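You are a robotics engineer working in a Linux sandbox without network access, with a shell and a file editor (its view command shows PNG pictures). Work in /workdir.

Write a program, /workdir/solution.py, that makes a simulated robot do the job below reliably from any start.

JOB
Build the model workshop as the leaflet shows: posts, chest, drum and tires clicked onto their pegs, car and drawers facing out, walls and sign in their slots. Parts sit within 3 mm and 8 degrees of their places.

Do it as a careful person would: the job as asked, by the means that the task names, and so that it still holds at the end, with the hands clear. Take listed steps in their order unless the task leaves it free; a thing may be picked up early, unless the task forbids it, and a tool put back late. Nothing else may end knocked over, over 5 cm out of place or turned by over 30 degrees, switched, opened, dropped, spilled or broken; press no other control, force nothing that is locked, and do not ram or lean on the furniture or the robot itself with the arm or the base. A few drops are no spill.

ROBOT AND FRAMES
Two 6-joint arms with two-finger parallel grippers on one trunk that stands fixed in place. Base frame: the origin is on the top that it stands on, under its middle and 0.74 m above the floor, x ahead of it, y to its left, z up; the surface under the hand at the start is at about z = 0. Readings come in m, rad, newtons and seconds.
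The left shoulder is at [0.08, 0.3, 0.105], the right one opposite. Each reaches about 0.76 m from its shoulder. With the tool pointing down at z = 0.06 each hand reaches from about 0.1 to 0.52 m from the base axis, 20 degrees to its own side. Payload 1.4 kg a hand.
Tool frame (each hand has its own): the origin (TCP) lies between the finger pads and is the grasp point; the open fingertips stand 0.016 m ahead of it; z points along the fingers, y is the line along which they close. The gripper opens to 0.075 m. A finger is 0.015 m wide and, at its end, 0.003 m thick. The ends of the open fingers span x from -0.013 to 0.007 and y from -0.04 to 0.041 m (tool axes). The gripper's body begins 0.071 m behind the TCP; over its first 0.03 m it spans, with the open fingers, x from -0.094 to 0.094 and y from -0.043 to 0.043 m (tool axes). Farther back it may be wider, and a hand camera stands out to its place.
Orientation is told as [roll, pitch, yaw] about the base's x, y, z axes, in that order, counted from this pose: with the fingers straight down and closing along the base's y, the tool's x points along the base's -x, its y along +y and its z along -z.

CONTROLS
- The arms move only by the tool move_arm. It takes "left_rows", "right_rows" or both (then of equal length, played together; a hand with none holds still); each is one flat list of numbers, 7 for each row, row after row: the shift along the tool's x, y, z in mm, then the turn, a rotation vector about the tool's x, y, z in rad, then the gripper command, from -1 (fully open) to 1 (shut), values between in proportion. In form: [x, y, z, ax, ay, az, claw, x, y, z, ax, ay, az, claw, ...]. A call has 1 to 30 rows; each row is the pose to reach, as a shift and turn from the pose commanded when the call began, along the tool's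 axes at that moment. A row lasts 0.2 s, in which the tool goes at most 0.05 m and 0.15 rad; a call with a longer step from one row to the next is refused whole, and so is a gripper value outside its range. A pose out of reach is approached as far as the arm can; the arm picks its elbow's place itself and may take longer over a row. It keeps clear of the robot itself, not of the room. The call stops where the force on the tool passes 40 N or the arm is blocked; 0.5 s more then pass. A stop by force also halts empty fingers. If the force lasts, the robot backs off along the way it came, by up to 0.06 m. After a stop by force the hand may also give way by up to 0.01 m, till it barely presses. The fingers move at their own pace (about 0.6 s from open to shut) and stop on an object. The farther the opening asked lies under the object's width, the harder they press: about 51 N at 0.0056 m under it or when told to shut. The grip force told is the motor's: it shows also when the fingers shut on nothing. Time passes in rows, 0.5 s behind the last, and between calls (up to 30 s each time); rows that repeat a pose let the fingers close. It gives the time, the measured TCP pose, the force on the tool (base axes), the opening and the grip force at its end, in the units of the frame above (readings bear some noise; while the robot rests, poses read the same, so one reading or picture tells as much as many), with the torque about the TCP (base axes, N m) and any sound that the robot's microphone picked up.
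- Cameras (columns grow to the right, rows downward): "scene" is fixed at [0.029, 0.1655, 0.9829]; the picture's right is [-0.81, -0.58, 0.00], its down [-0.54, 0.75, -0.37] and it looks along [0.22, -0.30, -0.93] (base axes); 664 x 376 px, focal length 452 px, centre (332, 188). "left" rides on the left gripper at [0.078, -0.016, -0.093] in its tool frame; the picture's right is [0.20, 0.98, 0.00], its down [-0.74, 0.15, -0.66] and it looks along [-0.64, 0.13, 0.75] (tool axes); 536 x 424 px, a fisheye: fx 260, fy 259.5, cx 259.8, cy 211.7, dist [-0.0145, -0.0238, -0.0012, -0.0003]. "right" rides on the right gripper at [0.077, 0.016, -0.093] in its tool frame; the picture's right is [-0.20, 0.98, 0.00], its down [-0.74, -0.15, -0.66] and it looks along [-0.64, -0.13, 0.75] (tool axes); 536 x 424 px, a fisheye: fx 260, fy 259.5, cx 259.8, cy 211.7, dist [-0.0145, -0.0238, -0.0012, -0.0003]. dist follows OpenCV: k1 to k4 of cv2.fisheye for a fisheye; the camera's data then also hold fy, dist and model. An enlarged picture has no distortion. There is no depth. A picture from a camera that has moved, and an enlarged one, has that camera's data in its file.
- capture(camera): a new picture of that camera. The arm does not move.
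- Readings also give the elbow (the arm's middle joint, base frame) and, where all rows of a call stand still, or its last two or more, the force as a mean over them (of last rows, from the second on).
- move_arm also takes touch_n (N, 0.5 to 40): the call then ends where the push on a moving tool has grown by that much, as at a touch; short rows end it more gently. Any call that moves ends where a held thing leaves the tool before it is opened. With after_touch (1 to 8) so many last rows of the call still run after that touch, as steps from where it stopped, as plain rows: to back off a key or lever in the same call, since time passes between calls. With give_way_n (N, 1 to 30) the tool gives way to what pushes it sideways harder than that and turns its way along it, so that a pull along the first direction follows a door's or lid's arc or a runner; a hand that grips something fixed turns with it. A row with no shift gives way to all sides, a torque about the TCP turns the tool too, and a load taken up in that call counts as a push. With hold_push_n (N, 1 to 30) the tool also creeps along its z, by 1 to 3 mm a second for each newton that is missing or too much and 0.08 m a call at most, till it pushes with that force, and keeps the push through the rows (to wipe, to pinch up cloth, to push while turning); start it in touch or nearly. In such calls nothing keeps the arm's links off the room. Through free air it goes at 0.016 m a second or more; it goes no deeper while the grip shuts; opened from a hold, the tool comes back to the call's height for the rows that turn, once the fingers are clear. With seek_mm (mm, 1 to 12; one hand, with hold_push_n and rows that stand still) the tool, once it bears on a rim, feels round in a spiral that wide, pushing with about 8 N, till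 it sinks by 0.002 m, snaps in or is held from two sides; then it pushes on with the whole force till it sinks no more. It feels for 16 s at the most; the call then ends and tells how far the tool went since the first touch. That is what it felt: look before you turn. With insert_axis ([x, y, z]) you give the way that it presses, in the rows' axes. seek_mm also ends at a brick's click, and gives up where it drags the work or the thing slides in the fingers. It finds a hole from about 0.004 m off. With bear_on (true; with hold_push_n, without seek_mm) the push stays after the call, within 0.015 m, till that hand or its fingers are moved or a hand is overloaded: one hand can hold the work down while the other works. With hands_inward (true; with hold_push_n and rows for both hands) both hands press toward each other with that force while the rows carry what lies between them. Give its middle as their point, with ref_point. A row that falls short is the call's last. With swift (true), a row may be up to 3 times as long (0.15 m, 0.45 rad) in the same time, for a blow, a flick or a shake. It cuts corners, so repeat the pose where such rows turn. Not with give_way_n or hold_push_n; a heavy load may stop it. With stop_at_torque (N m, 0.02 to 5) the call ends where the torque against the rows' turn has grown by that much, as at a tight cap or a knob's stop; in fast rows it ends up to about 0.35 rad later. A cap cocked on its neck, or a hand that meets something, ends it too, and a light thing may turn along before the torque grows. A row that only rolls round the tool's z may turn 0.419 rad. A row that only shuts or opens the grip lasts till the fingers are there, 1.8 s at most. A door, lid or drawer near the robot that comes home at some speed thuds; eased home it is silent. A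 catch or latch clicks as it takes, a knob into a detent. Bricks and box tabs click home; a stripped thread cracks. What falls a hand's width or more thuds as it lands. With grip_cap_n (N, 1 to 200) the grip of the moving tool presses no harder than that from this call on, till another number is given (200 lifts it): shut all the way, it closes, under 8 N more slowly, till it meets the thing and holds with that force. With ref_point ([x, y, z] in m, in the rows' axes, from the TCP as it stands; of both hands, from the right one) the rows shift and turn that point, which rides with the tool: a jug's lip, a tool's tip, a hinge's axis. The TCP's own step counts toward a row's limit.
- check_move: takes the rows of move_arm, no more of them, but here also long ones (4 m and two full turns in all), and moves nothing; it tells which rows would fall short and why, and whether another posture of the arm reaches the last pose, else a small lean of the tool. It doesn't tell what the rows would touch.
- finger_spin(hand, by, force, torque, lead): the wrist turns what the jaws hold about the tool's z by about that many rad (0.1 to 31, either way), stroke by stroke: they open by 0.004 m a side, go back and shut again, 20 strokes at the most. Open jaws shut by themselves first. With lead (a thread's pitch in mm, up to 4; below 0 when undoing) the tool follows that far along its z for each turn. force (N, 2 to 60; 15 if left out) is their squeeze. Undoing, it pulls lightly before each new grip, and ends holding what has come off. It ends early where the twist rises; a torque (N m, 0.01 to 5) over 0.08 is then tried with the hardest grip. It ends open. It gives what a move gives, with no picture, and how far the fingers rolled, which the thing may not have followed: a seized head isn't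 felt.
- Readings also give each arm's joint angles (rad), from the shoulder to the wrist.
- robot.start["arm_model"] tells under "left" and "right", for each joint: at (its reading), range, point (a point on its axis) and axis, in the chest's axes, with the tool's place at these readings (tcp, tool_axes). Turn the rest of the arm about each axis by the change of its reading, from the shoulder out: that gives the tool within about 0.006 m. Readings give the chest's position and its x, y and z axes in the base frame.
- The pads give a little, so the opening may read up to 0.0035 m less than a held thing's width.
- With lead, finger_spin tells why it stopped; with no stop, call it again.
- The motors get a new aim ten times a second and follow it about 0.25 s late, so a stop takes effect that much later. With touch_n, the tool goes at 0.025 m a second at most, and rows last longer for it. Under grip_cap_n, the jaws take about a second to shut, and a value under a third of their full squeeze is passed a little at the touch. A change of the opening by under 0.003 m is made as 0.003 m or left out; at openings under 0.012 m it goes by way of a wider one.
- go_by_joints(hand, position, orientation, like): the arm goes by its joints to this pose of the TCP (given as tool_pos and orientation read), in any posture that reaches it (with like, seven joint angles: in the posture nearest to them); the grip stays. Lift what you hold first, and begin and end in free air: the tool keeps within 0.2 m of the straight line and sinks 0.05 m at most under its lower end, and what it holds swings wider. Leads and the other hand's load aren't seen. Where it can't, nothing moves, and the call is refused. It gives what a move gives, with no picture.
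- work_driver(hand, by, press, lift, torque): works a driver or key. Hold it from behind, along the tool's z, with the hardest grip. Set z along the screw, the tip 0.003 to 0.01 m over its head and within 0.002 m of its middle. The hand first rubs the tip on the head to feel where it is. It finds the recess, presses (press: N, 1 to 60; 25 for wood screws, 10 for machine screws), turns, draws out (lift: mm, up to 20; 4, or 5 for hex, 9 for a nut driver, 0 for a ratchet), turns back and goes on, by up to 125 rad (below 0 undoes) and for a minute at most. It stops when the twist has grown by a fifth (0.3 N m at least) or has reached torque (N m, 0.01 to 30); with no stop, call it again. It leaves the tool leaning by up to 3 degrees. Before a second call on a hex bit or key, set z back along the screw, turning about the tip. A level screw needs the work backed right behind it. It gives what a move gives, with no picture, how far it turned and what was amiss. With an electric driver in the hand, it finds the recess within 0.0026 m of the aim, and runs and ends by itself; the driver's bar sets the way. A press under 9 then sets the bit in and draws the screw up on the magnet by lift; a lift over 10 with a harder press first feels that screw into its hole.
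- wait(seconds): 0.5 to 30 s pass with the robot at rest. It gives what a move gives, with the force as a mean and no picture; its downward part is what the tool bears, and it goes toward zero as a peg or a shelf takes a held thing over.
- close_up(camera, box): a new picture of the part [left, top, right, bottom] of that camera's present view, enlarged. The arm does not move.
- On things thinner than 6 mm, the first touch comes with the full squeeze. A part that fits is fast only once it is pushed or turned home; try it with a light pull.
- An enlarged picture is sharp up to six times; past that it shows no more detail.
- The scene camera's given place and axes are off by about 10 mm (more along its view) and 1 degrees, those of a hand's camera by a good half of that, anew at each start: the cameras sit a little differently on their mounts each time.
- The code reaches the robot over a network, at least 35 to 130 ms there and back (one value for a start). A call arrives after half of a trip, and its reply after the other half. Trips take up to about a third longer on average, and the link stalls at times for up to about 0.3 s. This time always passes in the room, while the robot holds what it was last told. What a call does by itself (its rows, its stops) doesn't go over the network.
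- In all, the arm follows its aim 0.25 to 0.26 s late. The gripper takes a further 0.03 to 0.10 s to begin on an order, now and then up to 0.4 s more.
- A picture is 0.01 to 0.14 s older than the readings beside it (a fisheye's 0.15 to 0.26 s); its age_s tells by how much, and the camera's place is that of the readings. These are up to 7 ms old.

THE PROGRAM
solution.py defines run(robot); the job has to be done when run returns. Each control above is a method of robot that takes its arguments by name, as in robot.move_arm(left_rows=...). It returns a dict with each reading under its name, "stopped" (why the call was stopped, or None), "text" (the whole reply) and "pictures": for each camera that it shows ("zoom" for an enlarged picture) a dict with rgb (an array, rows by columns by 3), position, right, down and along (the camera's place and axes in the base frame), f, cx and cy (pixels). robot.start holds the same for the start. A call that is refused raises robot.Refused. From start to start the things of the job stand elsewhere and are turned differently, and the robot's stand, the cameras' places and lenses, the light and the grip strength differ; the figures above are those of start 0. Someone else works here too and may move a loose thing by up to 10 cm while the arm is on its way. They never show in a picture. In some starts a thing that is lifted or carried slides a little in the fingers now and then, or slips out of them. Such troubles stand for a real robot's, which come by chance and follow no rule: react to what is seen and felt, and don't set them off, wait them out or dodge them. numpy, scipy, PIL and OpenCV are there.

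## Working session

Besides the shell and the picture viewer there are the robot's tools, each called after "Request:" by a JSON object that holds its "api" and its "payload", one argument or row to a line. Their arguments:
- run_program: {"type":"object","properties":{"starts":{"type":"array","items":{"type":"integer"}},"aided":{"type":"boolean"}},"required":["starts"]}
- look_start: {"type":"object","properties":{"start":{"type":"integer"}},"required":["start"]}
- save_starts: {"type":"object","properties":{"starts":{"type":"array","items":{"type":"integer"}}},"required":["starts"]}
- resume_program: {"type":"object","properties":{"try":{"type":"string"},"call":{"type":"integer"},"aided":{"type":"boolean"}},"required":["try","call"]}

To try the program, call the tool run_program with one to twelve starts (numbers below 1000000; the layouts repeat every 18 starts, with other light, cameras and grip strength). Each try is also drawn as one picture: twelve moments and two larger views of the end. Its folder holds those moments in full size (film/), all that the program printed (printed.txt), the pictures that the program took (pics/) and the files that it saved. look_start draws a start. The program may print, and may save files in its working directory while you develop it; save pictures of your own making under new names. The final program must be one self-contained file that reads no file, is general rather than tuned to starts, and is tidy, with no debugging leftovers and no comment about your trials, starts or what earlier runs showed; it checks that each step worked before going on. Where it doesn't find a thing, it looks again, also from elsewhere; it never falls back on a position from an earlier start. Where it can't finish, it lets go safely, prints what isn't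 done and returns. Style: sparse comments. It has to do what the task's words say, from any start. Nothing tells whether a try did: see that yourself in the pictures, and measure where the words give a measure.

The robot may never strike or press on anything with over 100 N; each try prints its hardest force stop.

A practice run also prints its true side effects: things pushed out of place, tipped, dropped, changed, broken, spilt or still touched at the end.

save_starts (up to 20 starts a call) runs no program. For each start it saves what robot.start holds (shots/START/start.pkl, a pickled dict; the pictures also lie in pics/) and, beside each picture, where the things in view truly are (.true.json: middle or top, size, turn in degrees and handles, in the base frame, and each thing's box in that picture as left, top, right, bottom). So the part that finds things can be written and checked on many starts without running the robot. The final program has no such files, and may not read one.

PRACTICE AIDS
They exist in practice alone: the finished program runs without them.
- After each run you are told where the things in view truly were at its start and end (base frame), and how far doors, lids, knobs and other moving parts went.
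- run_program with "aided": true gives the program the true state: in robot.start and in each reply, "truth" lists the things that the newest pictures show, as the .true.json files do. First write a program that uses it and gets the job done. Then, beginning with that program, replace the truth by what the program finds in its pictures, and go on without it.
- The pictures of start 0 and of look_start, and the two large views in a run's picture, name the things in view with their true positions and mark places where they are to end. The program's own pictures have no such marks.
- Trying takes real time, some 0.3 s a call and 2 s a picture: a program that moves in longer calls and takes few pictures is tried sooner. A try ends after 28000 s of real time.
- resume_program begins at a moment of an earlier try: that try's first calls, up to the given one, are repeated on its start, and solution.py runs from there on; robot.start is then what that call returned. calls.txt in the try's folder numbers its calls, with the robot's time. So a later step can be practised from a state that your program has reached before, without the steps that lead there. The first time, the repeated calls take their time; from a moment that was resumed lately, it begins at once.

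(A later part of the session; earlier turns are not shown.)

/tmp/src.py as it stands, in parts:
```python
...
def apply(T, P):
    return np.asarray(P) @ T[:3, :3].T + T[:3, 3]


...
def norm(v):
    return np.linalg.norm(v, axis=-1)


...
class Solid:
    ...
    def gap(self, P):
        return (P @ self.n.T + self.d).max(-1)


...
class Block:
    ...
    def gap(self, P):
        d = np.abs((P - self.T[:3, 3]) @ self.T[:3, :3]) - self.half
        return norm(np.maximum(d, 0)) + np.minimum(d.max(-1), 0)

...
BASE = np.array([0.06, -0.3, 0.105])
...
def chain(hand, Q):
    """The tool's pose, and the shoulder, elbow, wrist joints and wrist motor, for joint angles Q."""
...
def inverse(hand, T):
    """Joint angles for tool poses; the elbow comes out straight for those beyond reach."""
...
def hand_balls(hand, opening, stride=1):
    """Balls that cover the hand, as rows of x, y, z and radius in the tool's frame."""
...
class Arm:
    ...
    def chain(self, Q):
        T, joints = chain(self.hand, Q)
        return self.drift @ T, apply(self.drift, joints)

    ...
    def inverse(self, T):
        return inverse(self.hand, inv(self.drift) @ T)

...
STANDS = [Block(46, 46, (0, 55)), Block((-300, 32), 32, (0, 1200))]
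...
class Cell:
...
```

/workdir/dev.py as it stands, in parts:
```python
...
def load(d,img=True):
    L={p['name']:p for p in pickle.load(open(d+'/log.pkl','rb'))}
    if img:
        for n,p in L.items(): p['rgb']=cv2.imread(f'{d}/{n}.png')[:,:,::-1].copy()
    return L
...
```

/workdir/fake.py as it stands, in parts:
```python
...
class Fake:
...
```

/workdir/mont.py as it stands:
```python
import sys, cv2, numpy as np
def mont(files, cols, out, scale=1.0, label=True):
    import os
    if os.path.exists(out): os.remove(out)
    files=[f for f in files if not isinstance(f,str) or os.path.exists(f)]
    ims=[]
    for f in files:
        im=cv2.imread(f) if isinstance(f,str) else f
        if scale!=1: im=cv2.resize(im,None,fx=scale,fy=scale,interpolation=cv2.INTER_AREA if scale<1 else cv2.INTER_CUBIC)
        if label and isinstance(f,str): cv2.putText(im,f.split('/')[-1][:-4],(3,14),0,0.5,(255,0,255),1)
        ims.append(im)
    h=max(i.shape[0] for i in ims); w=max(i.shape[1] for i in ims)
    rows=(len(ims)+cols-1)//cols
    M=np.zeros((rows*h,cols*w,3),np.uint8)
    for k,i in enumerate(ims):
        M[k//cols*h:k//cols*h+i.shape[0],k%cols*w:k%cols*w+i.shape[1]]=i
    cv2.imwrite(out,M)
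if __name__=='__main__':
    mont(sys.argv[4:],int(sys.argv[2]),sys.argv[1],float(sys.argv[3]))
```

```bash
cd /workdir && cat src/h_plan.py src/i_find.py src/j_hands.py src/z_debug.py
```

```text
# ---------------------------------------------------------------- planning grasps

CLEAR = 4.5 * MM
BACK_OFF = shift(0, 0, -0.05)
CARRY_COST = 2.0


class Move:
    """One carry: the part's pose and the grasp at both ends. It ends in the seat, at a free spot or in the other hand."""

    def __init__(self, arm, start, index, goal, end, cost, release=None):
        self.arm, self.start, self.index, self.goal, self.end, self.cost = arm, start, index, goal, end, cost
        self.release = index if release is None else release


def rise_of(kind, T):
    """How far a part is lifted straight up from these poses."""
    return np.maximum(0.045 - T[..., 2, 3] - (T[..., 2, :3] @ kind.shape.points.T).min(-1), kind.rise)


def grasp_costs(arm, kind, poses, blocks, steep=0.5):
    """For each pose of a part and each of its grasps, how awkward it is to come down on it."""
    tools = poses[:, None, None] @ kind.grasps
    tilt = np.arccos(np.clip(-tools[..., 2, 2], -1, 1))
    roll = np.abs(np.arcsin(np.clip(tools[..., 2, 1], -1, 1)))
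    cost = kind.costs + steep * (tilt / 0.8) ** 2 + (roll / 0.2) ** 2
    cost[(tilt > 1.1) | (roll > 0.3)] = np.inf
    rises = rise_of(kind, poses)
    for width in set(kind.widths):
        at = np.argwhere(np.isfinite(cost) & (kind.widths == width)[:, None])
        T = np.repeat(tools[tuple(at.T)][None], 3, 0)
        T[..., 2, 3] += np.outer([0, 0.4, 1], rises[at[:, 0]])
        Q = arm.inverse(T)
        room, gap = arm.room(Q).min(0), np.full(len(at), FAR)
        for level in Q:
            ok = np.flatnonzero((room > 0.03) & (gap > 2 * MM))
            for i in np.split(ok, range(500, len(ok), 500)) if len(ok) else ():
                gap[i] = np.minimum(gap[i], arm.gaps(level[i], width + 2 * CLEAR, blocks=blocks))
        extra = 2 * ramp(room, 0.16, 0.03) ** 2 + 3 * ramp(gap, 9 * MM, 2 * MM) ** 2
        cost[tuple(at.T)] += np.where((room > 0.03) & (gap > 2 * MM), extra, np.inf)
    return cost


@functools.cache
def hands_apart(kind):
    """The gap between the hands, for each grasp of the left and each of the right."""
    G = kind.grasps[np.isfinite(kind.costs)]
    left, right = (hand_balls(hand, 0.025, 4) for hand in HANDS)
    P = apply_all(G, right[:, :3]).reshape(-1, 3)
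    return np.array([((cdist(apply(g, left[:, :3]), P) - left[:, 3:]).min(0).reshape(len(G), -1) - right[:, 3]).min(1)
                     for g in G])


class Planner:
    """Finds the cheapest way to bring a part to its seat."""

    def __init__(self, cell, thing, seat, blocks):
        self.cell, self.arms, self.thing, self.kind, self.blocks = cell, cell.arms, thing, thing.kind, blocks
        self.seats = seat @ self.kind.turns
        self.puts = [grasp_costs(arm, self.kind, self.seats, blocks, 2.0) for arm in self.arms]

    def next_move(self, blocks_now=None):
        """With blocks_now, the part is only to be put where it can be reached later."""
        thing, kind = self.thing, self.kind
        if thing.parent in self.arms:
            self.starts, self.takes = thing.T[None], np.full((2, 1) + kind.costs.shape, np.inf)
            self.takes[self.arms.index(thing.parent), 0][thing.parent.index] = 0
        else:
            self.starts = thing.T @ kind.turns
            self.takes = [grasp_costs(arm, kind, self.starts, blocks_now or self.blocks) for arm in self.arms]
        if np.min(self.takes) == np.inf:
            return None
        moves = [] if blocks_now else [self.cheapest(self.seats, self.puts, "seat")]
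        for way in (self.by_spot, self.by_hand)[:1 if blocks_now else 2]:
            if all(m is None or m.cost > CARRY_COST + 0.5 for m in moves):
                moves.append(way())
        return min(filter(None, moves), key=lambda m: m.cost, default=None)

    def cheapest(self, goals, puts, end, leans=None):
        totals = np.array([t.min(0) + p.min(0) for t, p in zip(self.takes, puts)])
        a, i, j = np.unravel_index(totals.argmin(), totals.shape)
        if totals[a, i, j] == np.inf:
            return None
        arm, grasp = self.arms[a], self.kind.grasps[i, j]
        Q = arm.inverse(self.starts @ grasp)
        s = (self.takes[a][:, i, j] + 0.05 * arm.effort(Q)).argmin()
        g = (puts[a][:, i, j] + 0.05 * np.abs(arm.inverse(goals @ grasp) - Q[s]).max(1)).argmin()
        lean = 0 if leans is None else leans[a][g, i, j]
        return Move(arm, self.starts[s], (i, j), goals[g], end, totals[a, i, j], (i, (j + lean) % len(LEANS)))

    def by_spot(self):
        """By way of free spots, where the part may be let go a little aslant, to drop onto its base."""
        spots = self.cell.free_spots(self.thing, self.blocks)
        if not len(spots):
            return None
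        holds = [grasp_costs(arm, self.kind, spots, self.blocks) for arm in self.arms]
        slants = np.array([0, -1, 1, -2, 2, -3, 3] if self.kind.shape.radius < 0.03 else [0])
        eased = [np.array([np.roll(h, -k, 2) + 0.25 * k * k for k in slants]) for h in holds]
        leans, eased = [slants[e.argmin(0)] for e in eased], [e.min(0) for e in eased]
        to_go = np.full((len(spots), 1, 1), np.inf)
        for _ in range(3):
            onward = [h + np.minimum(p.min(0), (e + to_go).min(0)) for h, p, e in zip(holds, self.puts, eased)]
            to_go = CARRY_COST + np.min(onward, (0, 2, 3))[:, None, None]
        return self.cheapest(spots, [e + to_go for e in eased], "spot", leans)

    def by_hand(self):
        """From hand to hand, once or twice."""
        kind, rng, n = self.kind, self.cell.rng, 1500
        if kind not in (LONG_WALL, SIDE_WALL, SIGN):
            return None
        usable = np.isfinite(kind.costs)
        index, G = np.argwhere(usable), kind.grasps[usable]
        R = about(1, rng.uniform(-0.9, 0.1, n)) @ about(0, rng.uniform(-0.6, 0.6, n)) @ about(2, rng.uniform(0, 6.3, n))
        air = pose(R, rng.uniform([0.25, -0.2, 0.08], [0.46, 0.15, 0.26], (n, 3)))
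        air = air[least_gap(apply_all(air, kind.skin), np.zeros(len(kind.skin)), self.blocks, TABLE) > 0.02]
        rooms = [arm.room(arm.inverse(air[:, None] @ G)) for arm in self.arms]
        meets = np.float32(rooms[0].T > 0.12) @ np.float32(rooms[1] > 0.12)
        apart, hold = hands_apart(kind), 0.3 * kind.costs[usable]
        step = 1.5 * CARRY_COST + 4 * ramp(apart, 0.06, 0.025) ** 2 + 3 / (meets + 1) + hold + hold[:, None]
        step[(apart < 0.025) | (meets < 1)] = np.inf
        for _ in range(40):
            steps, puts = (step, step.T), [p.min(0)[usable] for p in self.puts]
            onward = [np.minimum(puts[a], (steps[a] + puts[1 - a]).min(1)) for a in (0, 1)]
            totals = np.array([self.takes[a].min(0)[usable][:, None] + steps[a] + onward[1 - a] for a in (0, 1)])
            a, g, h = np.unravel_index(totals.argmin(), totals.shape)
            if totals[a, g, h] == np.inf:
                return None
            pair = (h, g) if a else (g, h)
            room = np.minimum(rooms[0][:, pair[0]], rooms[1][:, pair[1]])
            for k in np.argsort(-room)[:min(25, (room > 0.12).sum())]:
                if self.can_meet(air[k] @ G[list(pair)]):
                    start = self.starts[self.takes[a][(slice(None), *index[g])].argmin()]
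                    return Move(self.arms[a], start, tuple(index[g]), air[k], "hand", totals[a, g, h], tuple(index[h]))
            step[pair] = np.inf
        return None

    def can_meet(self, tools):
        Q = [arm.inverse(np.array([T, T @ BACK_OFF])) for arm, T in zip(self.arms, tools)]
        return all(arm.room(q).min() > 0.05 and arm.gaps(q, 0.025, blocks=self.blocks + other.blocks(p[0], 0.025)).min() > 0.012
                   for arm, other, q, p in zip(self.arms, self.arms[::-1], Q, Q[::-1]))


# ---------------------------------------------------------------- finding the parts

def apart(kind, A, B):
    """The distance and the angle between two poses of a part, given its symmetry."""
    traces = ((A @ kind.turns)[:, :3, :3] * B[:3, :3]).sum((1, 2))
    angle = np.arccos(np.clip((traces.max() - 1) / 2 if kind.order else A[:3, 2] @ B[:3, 2], -1, 1))
    return norm(apply(A, kind.shape.centre) - apply(B, kind.shape.centre)), angle


def guesses(kind, view, spot, level, count=10):
    """Distinct resting poses near the spot whose outline covers the most of the part's colour."""
    cover = cv2.resize(view.cue(kind.colour) - 0.3, None, fx=0.25, fy=0.25, interpolation=cv2.INTER_AREA)
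    reach = int((0.01 + 0.25 * kind.shape.radius) * view.f[0] / norm(spot - view.eye) / 4) + 1
    padded, rated = np.pad(cover, reach), []
    painted = [s for s in kind.shape.solids if s.colour == kind.colour] or kind.shape.solids
    for rest in kind.rests:
        for yaw in np.arange(0, 360, 10 if kind.order or abs(rest[2, 2]) < 0.9 else 360) * DEG:
            T, outline = kind.resting(about(2, yaw) @ rest, spot, level), np.zeros_like(cover)
            for s in painted:
                cv2.fillConvexPoly(outline, cv2.convexHull(np.int32(view.project(apply(T, s.points)) * 4 - 8)), 1, shift=4)
            _, merit, _, at = cv2.minMaxLoc(cv2.matchTemplate(padded, outline, cv2.TM_CCORR))
            middle = apply(T, kind.shape.centre)
            moved = view.on_level(view.project(middle) + 4 * (np.array(at) - reach), middle[2])
            rated.append((merit, shift(*(moved - middle)) @ T))
    kept = []
    for _, T in sorted(rated, key=lambda r: -r[0]):
        if len(kept) < count and all(apart(kind, T, other)[1] > 40 * DEG for other in kept):
            kept.append(T)
    return kept


def finger_marks(opening):
    line = np.array([(6.5, 23, -48), (6.5, 14.4, -28), (6.5, 6.7, -8), (6.3, 2.9, 16), (6.3, 0.1, 16), (-5.1, 0.1, 16),
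                     (-27.8, 0.1, -13)]) * MM + [0, opening / 2, 0]
    marks = []
    for s in BOTH:
        P = line * [1, s, 1]
        marks += [(a, b, away, unit(0.6 * EX - EZ), "dark", 1.0)
                  for a, b, away in zip(P, P[1:], [s * EY] * 3 + [EZ, EZ, unit(EZ - EX)])]
    return Shape([box(1, 1, (-300, -299))], marks)


class Finder(Cell):
    def screens(self, view, thing):
        others = [(t.kind.shape, t.T, MM) for t in self.things if t is not thing and t is not self.slab]
        return hand_screens(view) + others

    def refit(self, kind, T, cov, view, thing=None, mm=4, mean=None):
        """Fits a part that is about this many mm off in the picture."""
        mean, screens = T if mean is None else mean, self.screens(view, thing)
        pixels = MM * view.f[0] / norm(apply(T, kind.shape.centre) - view.eye)
        reach = [r for r in (3 * pixels, 1.2 * pixels) if r > 9] + [8, 4]
        starts = [T] + sweep(kind.shape, T, cov, view, screens, 2.5 * mm * pixels)
        return likeliest([fit(kind.shape, start, cov, [view], screens, reach, mean) for start in starts], mean, cov)

    def fit_resting(self, kind, T, view, thing=None, mm=4):
        middle = apply(T, kind.shape.centre)
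        mean = kind.resting(kind.levelled(T), middle, self.level(middle))
        tilt = 3.5 if kind is POST and mean[2, 2] < 0.5 else 1.0
        tilt += 0 if self.even(middle, kind.shape.radius) else 0.08 / kind.shape.radius
        cov = about_point(spread((mm, mm, 1.5), (tilt, tilt, 2 * mm)), mean, middle)
        return self.refit(kind, mean, cov, view, thing, mm)

    def zoom(self, arm, middle, size):
        return arm.view(middle + np.vstack([np.eye(3), -np.eye(3)]) * size)

    def visit(self, arm, target, distance, cost, owner=None):
        """Brings the camera to the cheapest free view of the target; cost takes the directions from it."""
        self.park(self.other(arm))
        Q = arm.vantages(target, distance, lambda E, Q: cost(unit(E[:, :3, 3] - target)) + 0.05 * arm.effort(Q),
                         margin=0.018, owner=owner)
        if len(Q):
            arm.travel(Q[0])
        return len(Q) > 0

    def sight_fingers(self, arm):
        """Ties the camera to the fingertips, seen against the slab."""
        arm.opening = OPEN
        self.park(self.other(arm))
        over = apply(self.slab.T, 0.045 * EZ)
        for q in arm.vantages(self.slab.T[:3, 3], (0.15, 0.19), lambda E, Q: norm(arm.forward(Q)[:, :3, 3] - over), 3, 0.012):
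            arm.travel(q)
            view = arm.view(apply(arm.T, [[0, -0.06, -0.02], [0, 0.06, -0.02], [0, 0, 0.03]]))
            view.T = arm.mount
            found = fit(finger_marks(view.width), np.eye(4), spread(3, 0.6), [view], (), (30, 15, 6, 3))
            if found.share > 0.7:
                return self.calibration.add_fingers(arm, inv(found.T) @ arm.mount)

    def identify(self, arm, kind, spot, thing=None):
        """How a part near the spot lies, from as many views as it takes to tell; None if it is not there."""
        size = kind.shape.radius + 0.012
        view = self.zoom(arm, spot, size)
        fits = [self.fit_resting(kind, T, view, thing) for T in guesses(kind, view, spot, self.level(spot))]
        rivals, seen = [[f.evidence, f.T] for f in fits], [unit(view.eye - spot)]
        if max(f.share for f in fits) < 0.4:
            return None
        for _ in range(4):
            rivals.sort(key=lambda r: -r[0])
            lead, T = rivals[0]
            rivals = rivals[:1] + [r for r in rivals if r[0] > lead - 40 and apart(kind, r[1], T)[1] > 0.5]
            if len(rivals) == 1 and lead > 25:
                break
            middle = apply(T, kind.shape.centre)

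            def cost(d):
                return 4 * np.maximum(0.6 - d[:, 2], 0) - cdist(d, seen).min(1) - 0.5 * np.abs(d @ T[:3, 2])
            if not self.visit(arm, middle, (0.13, 0.2), cost, thing):
                break
            view = self.zoom(arm, middle, size)
            seen.append(unit(view.eye - middle))
            for rival in rivals:
                found = self.fit_resting(kind, rival[1], view, thing)
                rival[:] = rival[0] + found.evidence, found.T if found.share > 0.45 else rival[1]
        lead, T = max(rivals, key=lambda r: r[0])
        return T if lead > 25 else None


# ---------------------------------------------------------------- handling the parts

class Worker(Finder):
    def plan(self, thing, seat):
        blocks = STANDS + self.fixed + [b for t in self.things if t is not thing for b in t.blocks()]
        return Planner(self, thing, self.slab.T @ seat, blocks).next_move()

    def relook(self, arm, thing):
        view = self.zoom(arm, thing.middle, thing.kind.shape.radius + 6 * MM)
        if thing.kind in (LONG_WALL, SIDE_WALL, SIGN):
            found = self.refit(thing.kind, thing.T, spread((3, 3, 1.5), (0.7, 0.4, 1.5)), view, thing)
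        else:
            found = self.fit_resting(thing.kind, thing.T, view, thing)
        SHOW(view, found, "relook", dd(delta(thing.T, found.T)))
        if found.share < 0.4:
            raise Trouble(f"the {thing.kind.name} is not where it was")
        thing.put(found.T)

    def above(self, T, opening, level):
        """The tool's pose, raised till the fingertips clear the level."""
        low = apply(T, hand_balls("right", opening)[:2 * len(FINGER), :3])[:, 2].min()
        return lifted(T, max(level + 2 * MM - low, 0))

    def shut(self, arm, thing, index):
        kind, grasp = thing.kind, thing.kind.grasps[index]
        off = inv(arm.T) @ thing.T @ grasp
        arm.grip(0)
        LOG("shut", round(arm.width / MM, 1), dd(delta(np.eye(4), off)))
        if not -4.5 * MM < arm.width - kind.widths[index[0]] < 2.5 * MM:
            raise Trouble(f"the grip on the {kind.name} is amiss")
        arm.held, arm.index, thing.parent = thing, index, arm
        thing.local = pose(about(1, rotvec(off)[1]), off[:3, 3] * [1, 0, 1]) @ inv(grasp)

    def take(self, thing, move):
        arm, kind = move.arm, thing.kind
        grasp, snug = kind.grasps[move.index], kind.widths[move.index[0]] + 2 * CLEAR
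        thing.put(move.start)
        rise = rise_of(kind, thing.T)
        q, wide = arm.inverse(lifted(thing.T @ grasp, rise)), min(snug + 0.02, OPEN)
        self.park(self.other(arm))
        arm.opening = wide if arm.gaps(q[None], wide)[0] > 5 * MM else snug
        arm.travel(q)
        self.relook(arm, thing)
        T = self.above(thing.T @ grasp, snug, self.level(thing.middle))
        arm.opening = snug
        arm.slide(lifted(T, 0.8 * rise), rest=2)
        arm.slide(lifted(T, 2 * MM), 0.008)
        arm.settle(T)
        self.shut(arm, thing, move.index)
        arm.slide(lifted(arm.T, rise), 0.008)

    def gauge(self, arm):
        """Measures how the part sits in the fingers."""
        thing, kind = arm.held, arm.held.kind
        view = arm.view(apply(thing.T, kind.shape.points * 1.3 - 0.3 * kind.shape.centre))
        cov = about_point(spread((1.5, 0.5, 1.5), (1, 4, 1)), thing.T, arm.T[:3, 3], arm.T[:3, :3])
        found = self.refit(kind, thing.T, cov, view, thing, 3)
        SHOW(view, found, "gauge", dd(delta(np.eye(4), inv(arm.T) @ found.T @ inv(thing.local))))
        if found.share > 0.4:
            thing.put(found.T, arm)

    def check_slab(self, arm, near):
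        view = self.zoom(arm, near, 0.075)
        T = self.slab.T
        mean = pose(about(2, heading(T[:, 0])), (*T[:2, 3], SLAB_TOP))
        found = self.refit(SLAB, T, spread((3, 3, 2), (0.5, 0.5, 1.5)), view, None, 6, mean)
        SHOW(view, found, "slab", dd(delta(T, found.T)))
        if found.share < 0.6:
            raise Trouble("the slab is not where it was")
        self.slab.put(found.T)

    def let_go(self, arm, rise):
        thing = arm.held
        thing.put(thing.T)
        arm.held = None
        arm.grip(thing.kind.widths[arm.index[0]] + 2 * CLEAR)
        arm.slide(lifted(arm.T, rise), 0.008)

    def set_down(self, thing, move):
        arm, kind = move.arm, thing.kind
        slant = inv(kind.grasps[move.index]) @ kind.grasps[move.release]
        rise = rise_of(kind, move.goal)
        arm.travel(arm.inverse(lifted(move.goal @ inv(thing.local) @ slant, rise)))
        self.gauge(arm)
        T, level = move.goal @ inv(thing.local) @ slant, self.level(move.goal[:3, 3])
        T = lifted(T, level - apply(T @ thing.local, kind.shape.points)[:, 2].min())
        T = self.above(T, arm.width + 2 * CLEAR, level)
        arm.slide(lifted(T, 3 * MM), 0.008)
        arm.settle(T)
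        self.let_go(arm, rise)
        thing.put(move.goal)

    def insert(self, thing, move):
        arm, kind = move.arm, thing.kind
        seat = inv(self.slab.T) @ move.goal

        def aim(height):
            return self.slab.T @ lifted(seat, height) @ inv(thing.local)

        foot = lambda: thing.local[:3, 3]
        arm.travel(arm.inverse(aim(kind.rise)))
        for height in (kind.sink + 3 * MM, kind.sink + 2 * MM):
            self.check_slab(arm, move.goal[:3, 3])
            self.gauge(arm)
            LOG("off", dd(delta(seat, inv(self.slab.T) @ thing.T)))
            arm.slide(aim(height), 0.006)
            arm.settle(aim(height), foot(), 0.3 * MM)
        LOG("gate", dd(delta(seat, inv(self.slab.T) @ thing.T)))
        down = -arm.T[2, :3]
        reply = arm.play([arm.T] * 5, hold_push_n=28, seek_mm=3, insert_axis=[float(v) for v in down])
        LOG(reply["text"].split("\n")[:3], arm.force)
        LOG("after", dd(delta(seat, inv(self.slab.T) @ thing.T)))
        self.gauge(arm)
        self.check_slab(arm, move.goal[:3, 3])
        LOG("seen", dd(delta(seat, inv(self.slab.T) @ thing.T)))
        self.let_go(arm, kind.rise + 0.01)
        thing.put(self.slab.T @ seat, self.slab)
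        thing.seat = seat
        self.check_slab(arm, move.goal[:3, 3])
        view = self.zoom(arm, thing.middle, kind.shape.radius + 6 * MM)
        found = self.refit(kind, thing.T, spread(2, 3), view, thing)
        SHOW(view, found, "seated", dd(delta(thing.T, found.T)))


# ---- debugging layer (development only)
import pickle as _pk, time as _tm, traceback as _tb
np.set_printoptions(precision=3, suppress=True, linewidth=200, legacy='1.25')
def dd(d): return np.r_[d[:3]*1000,d[3:]/DEG].round(2)
def _strip(r):
    r=dict(r);r['pictures']={k:{a:b for a,b in p.items() if a!='rgb'} for k,p in (r.get('pictures') or {}).items()};return r
class Rec:
    def __init__(s,robot):
        s._r=robot;s.start=robot.start;s.Refused=robot.Refused;s.n=0;s.clock=0;s.truth=robot.start.get('truth')
        s._f=not isinstance(robot.__class__.__dict__.get('replay'),int);s._all=[];s._lines=[];s._put('start',{},robot.start)
    def _put(s,name,k,r):
        s._all.append((name,k,_strip(r)))
        if len(s._all)%100==0: s.save()
    def save(s):
        if s._f:
            with open('rec.pkl','wb') as f: _pk.dump(s._all,f)
            with open('log.txt','w') as f: f.write('\n'.join(s._lines)+'\n')
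    def __getattr__(s,name):
        def f(**k):
            r=getattr(s._r,name)(**k);s.n+=1;s.clock=r.get('clock',s.clock);s._put(name,k,r);s.last=r
            if r.get('truth'): s.truth=r['truth']
            if r.get('stopped'): LOG('STOP',r['stopped'][:90])
            if 'sound' in r.get('text',''): LOG('SOUND',[l for l in r['text'].split('\n') if 'sound' in l])
            return r
        return f
REC=[None]
def LOG(*a):
    r=REC[0];t=' '.join([f'[{r.n} {r.clock:.0f}s]']+[str(x) for x in a]);r._lines.append(t)
    if not r._f: print(t)
def overlay(v,f=(),txt=None,sc=1):
    im=(np.clip(v.rgb,0,1)[:,:,::-1]*255).astype(np.uint8).copy()
    if sc!=1: im=cv2.resize(im,None,fx=sc,fy=sc,interpolation=cv2.INTER_CUBIC)
    for ff in (f if isinstance(f,(list,tuple)) else [f]):
      for c in ff.contours:
        if c.view is v and hasattr(c,'backed'):
            for u,b in zip(v.project(apply(ff.T,c.local)),c.backed):
                cv2.circle(im,(int(u[0]*sc),int(u[1]*sc)),1,(0,255,0) if b>0.5 else (255,0,255),-1)
    if txt: cv2.putText(im,txt,(3,40),0,0.6,(255,255,0),2)
    return im
def SHOW(v,f,name,*a):
    r=REC[0];LOG(name,f'share {f.share:.2f} n {f.count:.0f}',*a)
    if r._f: cv2.imwrite(f'o{r.n:04d}_{name}.jpg',overlay(v,f,f'{r.n} {name} {f.share:.2f}'),[1,85])
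CASES=[]
_refit=Finder.refit
def _spy(s,kind,T,cov,view,thing=None,mm=4,mean=None):
    f=_refit(s,kind,T,cov,view,thing,mm,mean)
    CASES.append(dict(n=REC[0].n,kind=kind.name,T=T,cov=cov,mm=mm,mean=mean,found=f.T,share=f.share,cam=view.T,mount=view.arm.mount,width=view.width,
        others=[(t.kind.name,t.T) for t in s.things if t is not thing and t is not s.slab]))
    return f
Finder.refit=_spy
_save=Rec.save
def _save2(s):
    _save(s)
    if s._f: _pk.dump(CASES,open('cases.pkl','wb'))
Rec.save=_save2
```

```bash
cd /workdir && cat exp/x2.py exp/x3.py t25.py ed.py ov.py rc.py replay.py bench.py dev.py rep.py; ls runs; ls runs/011_start0 | head -30
```

```text
def truth(cell,name): return [t for t in cell.robot.start['truth'] if name in t['name']]
def tpose(t): return pose(about(2,t['yaw']*DEG),t['centre'])
def keep(views,name,v):
    views[name]=dict(n=REC[0].n,T=v.T,q=v.q,hand=v.arm.hand,width=v.width,mount=v.arm.mount);_pk.dump(views,open('views.pkl','wb'))
def run(robot):
    REC[0]=robot=Rec(robot)
    try: main(robot)
    except Exception: LOG(_tb.format_exc())
    finally: robot.save()
def main(robot):
    t0=_tm.time();cell=Worker(robot);cal=cell.calibration;left,right=cell.arms;V={}
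    cell.rise()
    for arm in (left,right): cell.calibrate(arm,7)
    LOG('misfit',round(cal.misfit),cal.moves)
    cell.slab=Thing(SLAB,cal.slab);cell.things.append(cell.slab)
    S=tpose(truth(cell,'slab')[0]);fix=shift(*(cal.slab[:2,3]-S[:2,3]),0)
    for arm,targets in ((left,((.36,.24),(.22,.15))),(right,((.22,-.06),(.42,-.04),(.42,-.3),(.24,-.3)))):
        for k,p in enumerate(targets):
            if cell.visit(arm,np.r_[p,0.01],(0.27,0.34),lambda d:-3*d[:,2]): keep(V,f'survey{arm.hand}{k}',arm.view())
            else: LOG('no survey',p)
    W=fix@tpose(truth(cell,'long')[0]);W[2,3]=0;cell.rack=W;cell.fixed=furniture(W)+[Block(1000,1000,(0,32),owner='unknown')]
    cell.things+=[Thing(LONG_WALL,lifted(W,.0165))]+[Thing(SIDE_WALL,W@shift(0,y,.0165)) for y in(-.045,-.09)]
    t=truth(cell,'sign')[0];T=fix@tpose(t);T[2,3]=t['foot_top_z'][0];cell.things.append(Thing(SIGN,T))
    for nm,kind in (('deck',DECK),('coupe',CAR),('post',POST),('chest',CHEST),('drum',DRUM),('stack',TIRES)):
        for t in truth(cell,nm):
            p=apply(fix,t['centre']);arm=right if p[1]<0.1 else left
            cell.visit(arm,p,(0.18,0.25),lambda d:-2*d[:,2])
            T=cell.identify(arm,kind,p)
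            LOG(nm,t['centre'],t['yaw'],t['tilt'],None if T is None else (apply(T,kind.shape.centre),T[2,:3],T[:3,2]))
            if T is not None: cell.things.append(Thing(kind,T))
    cell.fixed.pop()
    for arm in (left,right): m=arm.mount;cell.sight_fingers(arm);LOG('fingers',dd(delta(m,arm.mount)))
    LOG('real',_tm.time()-t0)
    for kind,seat in STEPS[:7]:
        thing=None
        for n in range(4):
            c=[(cell.plan(t,seat),t) for t in ([thing] if thing else cell.things) if t.kind is kind and t.seat is None]
            move,thing=min([x for x in c if x[0]],key=lambda x:x[0].cost)
            LOG('====',kind.name,move.arm.hand,move.end,round(move.cost,1),move.index,move.release,'tilt',np.arccos(-(move.goal@kind.grasps[move.release])[2,2])/DEG)
            cell.take(thing,move)
            if move.end=='seat': cell.insert(thing,move);break
            cell.set_down(thing,move)
    LOG('real',_tm.time()-t0)

def run(robot):
    import re
    cell=Cell(robot);cell.rise();left,right=cell.arms;out=[];rng=np.random.default_rng(int(abs(right.T[0,3])*1e7))
    cell.park(left)
    def check(arm,poses):
        rows=[[*(D[:3,3]/MM),*rotvec(D[:3,:3]),0.5] for D in inv(arm.reading)@np.array(poses)]
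        return robot.check_move(**{arm.hand+'_rows':[float(v) for v in np.ravel(rows)]})['text']
    right.travel(right.inverse(pose(about(1,-0.2)@DOWN,(0.33,-0.22,0.14))));right.grip(0.02)
    t0=_tm.time()
    while len(out)<330:
        R=about(2,rng.uniform(-2.3,2.3))@about(1,rng.uniform(-0.9,0.9))@DOWN
        mode=len(out)%3
        if mode<2: a=pose(R,(rng.uniform(.28,.34),rng.uniform(-.42,-.1),rng.uniform(.01,.12)));b=shift(-0.2,0,0)@a
        else: a=pose(R,(rng.uniform(.22,.26),rng.uniform(-.1,.12),rng.uniform(.01,.15)));b=shift(-0.17,0,0)@a
        P=[nudge(a,delta(a,b)*k) for k in np.linspace(0,1,21)];Q=right.inverse(np.array(P));ok=right.room(Q)>0.03
        n=np.argmin(np.r_[ok,False])
        if n<5: continue
        g=right.gaps(Q[:n],0.02,blocks=STANDS)
        if g[0]<0.035 or g.min()>0.03: continue
        out.append(('stand',np.array(P[:n]),check(right,P[:n]),left.q))
    print(_tm.time()-t0,out[0][2],out[1][2])
    _pk.dump(out,open('probe.pkl','wb'))
    for rep in range(6):
        right.travel(PARK)
        while True:
            L=pose(about(2,rng.uniform(-2,2))@about(1,rng.uniform(-0.8,0.8))@about(0,rng.uniform(-.5,.5))@DOWN,rng.uniform([.28,-.05,.16],[.4,.08,.22]))
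            q=left.inverse(L)
            if left.room(q)>0.1 and left.gaps(q[None])[0]>0.03: break
        left.travel(q);left.grip(0.01);B=left.blocks();n0=len(out)
        for _ in range(3000):
            if len(out)>=n0+30: break
            R=about(2,rng.uniform(-2,2))@about(1,rng.uniform(-0.9,0.9))@about(0,rng.uniform(-.8,.8))@DOWN
            b=pose(R,left.T[:3,3]+rng.uniform(-.04,.04,3));a=shift(0,-0.2,0)@b
            P=[nudge(a,delta(a,b)*k) for k in np.linspace(0,1,26)];Q=right.inverse(np.array(P))
            if right.room(Q).min()<0.03 or right.gaps(Q[:1],0.02,blocks=B)[0]<0.039: continue
            out.append(('hand',np.array(P),check(right,P),left.q))
        _pk.dump(out,open('probe.pkl','wb'))
    print(_tm.time()-t0,out[-1][2],out[-2][2])
from dev import *
import re
O=pickle.load(open('runs/013_start3/probe.pkl','rb'))
from fake import Fake
c=Cell(Fake());left,right=c.arms
res={'base':[],'mast':[],'hand':[]};S=[]
for mode,P,t,lq in O:
    m=re.search(r'\(row (\d+): ([^;]*); short by ([\d.]+)',t)
    B=STANDS if mode=='stand' else left.blocks(lq,0.01)
    key='hand' if mode=='hand' else 'mast' if P[0][0,3]<0.27 else 'base'
    if not m:
        g=right.gaps(right.inverse(P),0.02,blocks=B);res[key].append((0,g.min()));S.append((key,0,P[g.argmin()],lq));continue
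    k=int(m[1])-1
    if k==0 or 'meet' not in m[2]: print(key,m[0]);continue
    T=nudge(P[k],np.r_[unit(P[k-1][:3,3]-P[k][:3,3])*float(m[3]),0,0,0]);S.append((key,1,T,lq))
    res[key].append((1,right.gaps(right.inverse(T[None]),0.02,blocks=B)[0]))
for k,r in res.items():
    r=np.array(r);print(k,'stopped',(r[:,0]==1).sum(),np.percentile(r[r[:,0]==1,1],[0,10,25,50,75,90,97,100])*1000 if (r[:,0]==1).any() else '','free',(r[:,0]==0).sum(),np.percentile(r[r[:,0]==0,1],[0,10,25,50,75,100])*1000)
pickle.dump(S,open('/tmp/S.pkl','wb'))
B=hand_balls('right',0.02)
for key,hit,T,lq in S:
    if key=='base' and hit:
        P=apply(T,B[:,:3]);g=STANDS[2].gap(P)-B[:,3];i=g.argmin()
        if g[i]>0.012: print(T[:3,3],(B[i]*1000).round(),P[i],round(g[i]*1000),right.inverse(T))
def sub(f,a,b,n=1):
    f=f if '/' in f else [x for x in __import__('glob').glob('/workdir/src/'+f+'_*.py')][0]
    s=open(f).read();assert s.count(a)>=1,(f,a);open(f,'w').write(s.replace(a,b) if n==0 else s.replace(a,b,n))
import sys,glob
from mont import mont
fs=[]
for a in sys.argv[2:]:
    d,_,pat=a.partition(':');r=glob.glob(f'runs/{d.split("_")[0].zfill(3)}_start{d.split("_")[1]}')[0]
    al=sorted(glob.glob(r+'/o*.jpg'))
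    if pat and pat[0].isdigit():
        for p in pat.split(','):
            lo,_,hi=p.partition('-');fs+=[f for f in al if int(lo)<=int(f.split('/')[-1][1:5])<=int(hi or lo)]
    else: fs+=[f for f in al if pat in f]
cols=int(sys.argv[1]);mont(fs,cols,'v/a.png',min(1,1900/cols/536),False);print(len(fs))
import sys,glob,pickle,numpy as np
np.set_printoptions(precision=4,suppress=True,linewidth=200)
a,b=sys.argv[1].split('_');R=pickle.load(open(f'runs/{a.zfill(3)}_start{b}/rec.pkl','rb'))
for p in sys.argv[2:]:
    lo,_,hi=p.partition('-')
    for n in range(int(lo),int(hi or lo)+1):
        nm,k,r=R[n];h=[x[:-5] for x in k if x.endswith('_rows')]
        print('##',n,nm,{x:(np.round(np.reshape(v,(-1,7))[-1],3),len(v)//7) if x.endswith('_rows') else v for x,v in k.items()})
        L=[l for l in r['text'].split('\n') if not any(l.startswith(o) for o in ['chest']+[o for o in('left','right') if o not in h]) and 'elbow' not in l and 'truth' not in l]
        print('   ',' | '.join(L)[:900])
import sys,os,pickle,glob
import rep
a,b=sys.argv[1].split('_');d=f'/workdir/runs/{a.zfill(3)}_start{b}'
src=open(sys.argv[2] if len(sys.argv)>2 else '/workdir/solution.py').read()
G={'__name__':'sol'};exec(compile(src,'solution.py','exec'),G)
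try: G['run'](rep.Replay(d))
except rep.End: print('end of record')
pickle.dump(G['CASES'],open(d+'/cases.pkl','wb')) if not os.path.exists(d+'/cases.pkl') else 0
from rep import *
KINDS={k.name:k for k in(SLAB,POST,DRUM,TIRES,CHEST,DECK,CAR,LONG_WALL,SIDE_WALL,SIGN)}
def cases(run):
    a,b=run.split('_');d=f'/workdir/runs/{a.zfill(3)}_start{b}';out=[];V={}
    for c in pickle.load(open(d+'/cases.pkl','rb')):
        c['run']=run;c['d']=d;out.append(c)
    return out
@functools.lru_cache(6)
def _pic(d,n): return picfile(d,n)
def viewof(c):
    v=View(_pic(c['d'],c['n']),c['cam']);v.width=c['width'];v.arm=type('A',(),dict(mount=c['mount']));return v
def screens(c,v): return hand_screens(v)+[(KINDS[k].shape,T,MM) for k,T in c['others']]
def redo(c,v=None,T=None,cov=None,mean=None,mm=None):
    v=v or viewof(c);k=KINDS[c['kind']];F=Finder.__new__(Finder);F.screens=lambda view,thing:screens(c,view)
    return v,F.refit(k,c['T'] if T is None else T,c['cov'] if cov is None else cov,v,None,mm or c['mm'],c['mean'] if mean is None else mean)
def pxdist(k,v,A,B): return np.sqrt(np.mean(norm(v.project(apply(A,k.shape.points*[k.order>0,k.order>0,1]))-v.project(apply(B,k.shape.points*[k.order>0,k.order>0,1])))**2))
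if __name__=='__main__':
    ims=[]
    for a in sys.argv[2:]:
        run,_,ns=a.partition(':');rg=[(int(p.split('-')[0]),int(p.split('-')[-1])) for p in ns.split(',')]
        best={}
        for c in cases(run):
            if any(lo<=c['n']<=hi for lo,hi in rg) and c['share']>=best.get((c['n'],c['kind']),c)['share']: best[c['n'],c['kind']]=c
        for c in best.values():
            t0=time.time();v,f=redo(c);print(run,c['n'],c['kind'],f"{c['share']:.2f}->{f.share:.2f} n{f.count:.0f} {time.time()-t0:.2f}s",dd(delta(c['T'],f.T)),dd(delta(c['found'],f.T)))
            ims.append(overlay(v,f,f"{run} {c['n']} {f.share:.2f}"))
    n=int(sys.argv[1]);sheet(ims,n,'v/a.png',min(536,1900//n))
import glob,pickle,time,sys
_src=''.join(open(f).read() for f in sorted(glob.glob('/workdir/src/[a-y]_*.py')))
open('/tmp/src.py','w').write(_src);exec(compile(_src,'/tmp/src.py','exec'))
np.set_printoptions(precision=3,suppress=True,linewidth=170,legacy='1.25')
from mont import mont
def load(d,img=True):
    L={p['name']:p for p in pickle.load(open(d+'/log.pkl','rb'))}
    if img:
        for n,p in L.items(): p['rgb']=cv2.imread(f'{d}/{n}.png')[:,:,::-1].copy()
    return L
def campose(p):
    U,_,V=np.linalg.svd(np.array([p['right'],p['down'],p['along']]).T);return pose(U@V,p['position'])
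def overlay(v,f,txt=None,sc=1):
    im=(np.clip(v.rgb,0,1)[:,:,::-1]*255).astype(np.uint8).copy()
    if sc!=1: im=cv2.resize(im,None,fx=sc,fy=sc,interpolation=cv2.INTER_CUBIC)
    for ff in (f if isinstance(f,list) else [f]):
      for c in ff.contours:
        if c.view is v:
            for u,b in zip(v.project(apply(ff.T,c.local)),c.backed):
                cv2.circle(im,(int(u[0]*sc),int(u[1]*sc)),1,(0,255,0) if b>0.5 else (255,0,255),-1)
    if txt: cv2.putText(im,txt,(3,20),0,0.7,(255,255,0),2)
    return im
def dd(d): return np.r_[d[:3]*1000,d[3:]/DEG].round(2)
FINGERBOX=Shape([Solid([(x,s*y,z) for x,y,z in [(8,37,17),(-14,37,17),(8,42,17),(-14,42,17),(8,37,-75),(8,62,-75),(-95,37,-75),(-95,62,-75)]]) for s in(-1,1)]+[box((-95,10),65,(-160,-68))])
def toolpose(st,h):
    r=st[h+'_orientation'];return pose(rot(EZ*r[2])@rot(EY*r[1])@rot(EX*r[0])@np.diag([-1.,1,-1]),st[h+'_tool_pos'])
from dev import *
def records(d):
    return pickle.load(open(d+'/rec.pkl','rb'))
import json
import functools
@functools.cache
def picmap(d):
    calls=[int(l.split()[0]) for l in open(d+'/calls.txt') if l.split()[-1] in('capture','close_up')]
    files=sorted((f for f in glob.glob(d+'/pics/*.png') if '/000_' not in f),key=lambda f:int(f.split('/')[-1].split('_')[0]))
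    if len(calls)!=len(files): print('pics',len(calls),len(files))
    return dict(zip(calls,files))
def picfile(d,n):
    f=picmap(d)[n];p=json.load(open(f[:-3]+'json'));p['rgb']=cv2.imread(f)[:,:,::-1].copy();return p
def withpics(d,n,r):
    r=dict(r);r['pictures']={k:dict(p,rgb=cv2.imread(picmap(d)[n] if n else f'{d}/pics/000_{k}.png')[:,:,::-1].copy()) for k,p in r['pictures'].items()};return r
class End(BaseException): pass
class Replay:
    class Refused(Exception): pass
    replay=1
    def __init__(s,d,stop=None): s.d=d;s.R=records(d);s.n=0;s.start=withpics(d,0,s.R[0][2]);s.stop=stop or len(s.R)-1
    def __getattr__(s,name):
        def f(**k):
            if s.n>=s.stop: raise End()
            s.n+=1;nm,k0,r=s.R[s.n]
            if nm!=name: print('DIVERGED at',s.n,nm,name);raise End()
            return withpics(s.d,s.n,r)
        return f
def saved(d):
    V={}
    for name,x in pickle.load(open(d+'/views.pkl','rb')).items():
        p=picfile(d,x['n']);v=View(p,x['T']);v.__dict__.update(q=x['q'],width=x['width'],hand=x['hand'],mount=x['mount'])
        v.arm=type('A',(),dict(mount=x['mount'],hand=x['hand']))
        V[name]=v
    return V
def calviews(st):
    V=saved(f'runs/010_start{st}');C,slab=pickle.load(open('cal4.pkl','rb'))[st]
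    for v in V.values():
        off,mount,dr=C[v.hand];v.T=dr@forward(v.hand,v.q+off)@mount;v.arm.mount=mount
    t=json.load(open(glob.glob(f'shots/{st}/pics/*scene*.true.json')[0]))['things']
    return V,slab,t
def bgr(v): return (np.clip(v.rgb,0,1)[:,:,::-1]*255).astype(np.uint8).copy()
def sheet(ims,cols,out='v/a.png',size=None):
    if size: ims=[cv2.resize(i,(size,int(size*i.shape[0]/i.shape[1])),interpolation=cv2.INTER_AREA) for i in ims]
    h=max(i.shape[0] for i in ims);w=max(i.shape[1] for i in ims);S=np.zeros((h*((len(ims)-1)//cols+1),w*cols,3),np.uint8)
    for k,i in enumerate(ims): S[k//cols*h:k//cols*h+i.shape[0],k%cols*w:k%cols*w+i.shape[1]]=i
    cv2.imwrite(out,S)
def ortho(v,F,xr,yr,res,grid=10):
    x,y=np.meshgrid(np.arange(*xr,res),np.arange(yr[1],yr[0],-res))
    uv=v.project(apply(F,np.stack([x,y,0*x],-1)*MM)).astype(np.float32)-0.5
    im=cv2.remap(bgr(v),uv,None,cv2.INTER_CUBIC)
    if grid:
      for g in range(-300,300,grid):
        if xr[0]<=g<xr[1]: k=int(round((g-xr[0])/res));im[::5,k]=(0,255,255);cv2.putText(im,str(g),(k+1,10),0,0.35,(255,255,0))
        if yr[0]<g<=yr[1]: k=int(round((yr[1]-g)/res));im[k,::5]=(0,255,255);cv2.putText(im,str(g),(0,k-1),0,0.35,(255,255,0))
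    return im
002_start1
003_start0
004_start0
005_start8
006_start0
006_start13
007_start0
007_start10
007_start13
008_start12
008_start4
008_start9
009_start13
010_start0
010_start13
010_start7
011_start0
011_start3
011_start9
012_start3
013_start3
calls.txt
cases.pkl
film
film.png
log.txt
o0090_relook.jpg
o0101_gauge.jpg
o0110_relook.jpg
pics
printed.txt
rec.pkl
solution.py
views.pkl
```

View /workdir/start0/pics/000_scene.png

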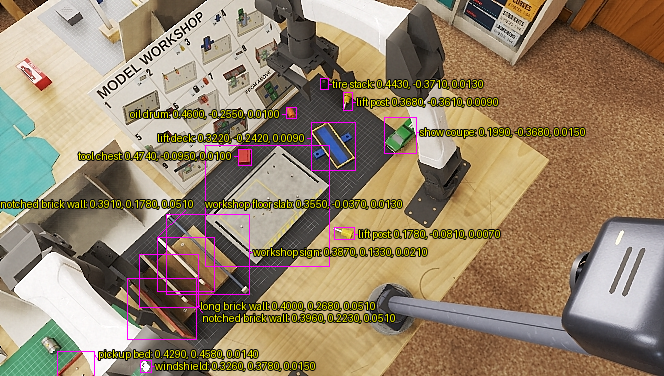

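```bash
cd /workdir && export OMP_NUM_THREADS=1 OPENBLAS_NUM_THREADS=1 && cat > t26.py <<'E'
from dev import *
from fake import Fake
S=pickle.load(open('/tmp/S.pkl','rb'))
c=Cell(Fake());left,right=c.arms
B=hand_balls('right',0.02)
rows=[]
for key,hit,T,lq in S:
    if key!='base': continue
    q=right.inverse(T);_,J=right.chain(q)
    P=apply(T,B[:,:3]);g=STANDS[2].gap(P)-B[:,3]
    # distance to upper arm segment
    a,b=J[0],J[1];t=np.clip((P-a)@(b-a)/((b-a)@(b-a)),0,1);d=norm(P-(a+t[:,None]*(b-a)))-B[:,3]
    d0=norm(P[:,:2]-BASE[:2])-B[:,3]
    rows.append((hit,g.min()*1000,d.min()*1000,t[d.argmin()],q[2],q[3],q[1],B[d.argmin(),2]*1000,B[d.argmin(),0]*1000))
R=np.array(rows)
print(R[R[:,0]==1][np.argsort(-R[R[:,0]==1,1])][:45].round(2))
print(R[R[:,0]==0][np.argsort(R[R[:,0]==0,2])][:15].round(2))
E
python3 t25.py | head -5; python3 t26.py
```

```text
hand (row 1: joint 4 at its end (1 is at the shoulder); short by 0.138
hand (row 1: joint 4 at its end (1 is at the shoulder); short by 0.223
hand (row 1: joint 4 at its end (1 is at the shoulder); short by 0.172
base stopped 129 [-54.222  -3.815   0.081   5.878  11.854  23.577  38.067  40.   ] free 91 [-36.007  -1.957   2.11   12.01   20.519  29.951]
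mast stopped 25 [-48.46  -40.262 -32.203 -25.477 -19.175 -12.873   0.261   0.513] free 85 [-82.609 -32.099 -21.887  -9.624   9.971  29.385]
[[   1.     82.05   90.24    0.43    2.15    1.35    0.09 -107.     88.  ]
 [   1.     44.86   31.44    0.27    2.3     1.23   -0.56 -107.     88.  ]
 [   1.     42.77   28.13    0.3     2.32    1.28   -0.43 -107.     88.  ]
 [   1.     40.85   30.6     0.28    2.31    1.24   -0.23 -107.     88.  ]
 [   1.     38.46   28.45    0.3     2.32    1.28   -0.6  -107.     88.  ]
 [   1.     37.99   30.52    0.3     2.33    1.3    -0.71 -107.     88.  ]
 [   1.     32.89   35.34    0.24    2.34    1.2    -0.31 -107.     88.  ]
 [   1.     32.65   35.1     0.23    2.31    1.17   -0.33 -107.     88.  ]
 [   1.     32.46   34.99    0.24    2.31    1.17   -0.28 -107.     88.  ]
 [   1.     32.36   55.05    0.35    2.32    1.3     0.05 -107.     88.  ]
 [   1.     28.21   28.58    0.38    2.27    1.38   -0.14 -107.     88.  ]
 [   1.     25.75   34.84    0.31    2.35    1.27    0.06 -107.     88.  ]
 [   1.     25.32   31.01    0.36    2.32    1.36   -0.3  -107.     88.  ]
 [   1.     24.7    28.44    0.37    2.28    1.36   -0.16 -107.     88.  ]
 [   1.     23.75   38.58    0.2     2.32    1.11   -0.31 -107.     88.  ]
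 [   1.     23.53   46.61    0.2     2.4     1.18   -0.53 -107.     88.  ]
 [   1.     20.29   44.86    0.16    2.37    1.13   -0.65 -107.     88.  ]
 [   1.     20.03   39.12    0.29    2.38    1.26   -0.15 -107.     88.  ]
 [   1.     18.95   56.63    0.      2.46    1.22   -0.52  -46.      6.5 ]
 [   1.     18.69   29.62    0.33    2.31    1.31   -0.11 -107.     88.  ]
 [   1.     18.56   62.16    0.34    2.44    1.27   -0.01 -107.     88.  ]
 [   1.     17.47   33.08    0.28    2.39    1.27   -0.75 -107.     88.  ]
 [   1.     16.07   47.64    0.18    2.45    1.19   -0.63 -107.     88.  ]
 [   1.     15.68   48.25    0.      2.51    0.79   -0.84 -107.     88.  ]
 [   1.     15.16   45.79    0.12    2.37    1.09   -0.72 -107.     88.  ]
 [   1.     15.07   48.08    0.      2.57    0.65   -0.66 -107.     88.  ]
 [   1.     14.91   45.82    0.14    2.4     1.09   -0.46 -107.     88.  ]
 [   1.     14.17   48.37    0.      2.55    1.23   -0.66  -76.     -6.  ]
 [   1.     13.57   40.96    0.13    2.35    1.02   -0.43 -107.     88.  ]
 [   1.     13.56   48.8     0.      2.43    1.32   -0.56  -40.      6.5 ]
 [   1.     13.5    49.6     0.      2.39    1.35   -0.61  -33.      6.5 ]
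 [   1.     12.98   51.13    0.      2.32    1.43   -0.72   -3.      6.5 ]
 [   1.     12.9    49.71    0.      2.48    1.26   -0.7   -46.      6.5 ]
 [   1.     12.04   61.86    0.      2.43    1.33   -0.1   -46.      6.5 ]
 [   1.     11.85   46.52    0.      2.54    1.32   -0.59  -76.     -6.  ]
 [   1.     11.67   48.14    0.      2.56    0.64   -0.85 -107.     88.  ]
 [   1.     11.55   44.01    0.      2.64    1.13   -0.69  -76.    -82.  ]
 [   1.     11.46   49.89    0.      2.41    1.36   -0.68  -40.      6.5 ]
 [   1.     11.34   48.29    0.2     2.46    1.18   -0.52 -107.     88.  ]
 [   1.     10.93   47.07    0.      2.44    1.32   -0.58  -46.      6.5 ]
 [   1.     10.91   45.53    0.      2.45    0.75   -0.49 -107.     88.  ]
 [   1.     10.64   47.97    0.      2.46    1.35   -0.68  -46.      6.5 ]
 [   1.     10.33   48.52    0.      2.63    1.14   -0.61  -76.    -82.  ]
 [   1.     10.12   44.56    0.      2.56    1.26   -0.7   -76.    -82.  ]
 [   1.      9.92   43.74    0.07    2.38    0.92   -0.68 -107.     88.  ]]
[[   0.     13.28   28.76    0.37    2.28    1.37    0.02 -107.     88.  ]
 [   0.      2.26   33.72    0.3     2.43    1.31   -0.68 -107.     88.  ]
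 [   0.     28.41   39.38    0.36    2.25    1.34   -0.08 -107.     88.  ]
 [   0.     -0.34   42.05    0.05    2.55    1.43   -0.95  -76.     -6.  ]
 [   0.     10.26   42.28    0.3     2.42    1.33   -0.74 -107.     88.  ]
 [   0.     -1.96   42.94    0.07    2.52    1.48   -0.34  -76.    -31.  ]
 [   0.     -5.07   44.39    0.12    2.45    1.47   -0.1   -76.     -6.  ]
 [   0.     -3.23   46.81    0.13    2.5     1.47   -0.22  -76.     -6.  ]
 [   0.      0.88   46.89    0.      2.59    1.37   -0.39  -76.    -82.  ]
 [   0.     -0.94   47.14    0.      2.41    1.36   -0.77  -40.      6.5 ]
 [   0.     -1.06   47.4     0.      2.41    1.47   -0.76  -26.    -12.17]
 [   0.     10.34   47.68    0.      2.51    1.24   -0.39  -76.     -6.  ]
 [   0.     23.24   48.53    0.17    2.32    1.09   -0.42 -107.     88.  ]
 [   0.     33.13   48.92    0.23    2.27    1.15   -0.12 -107.     88.  ]
 [   0.      1.36   49.05    0.      2.46    1.44   -0.54  -46.    -25.  ]]
```

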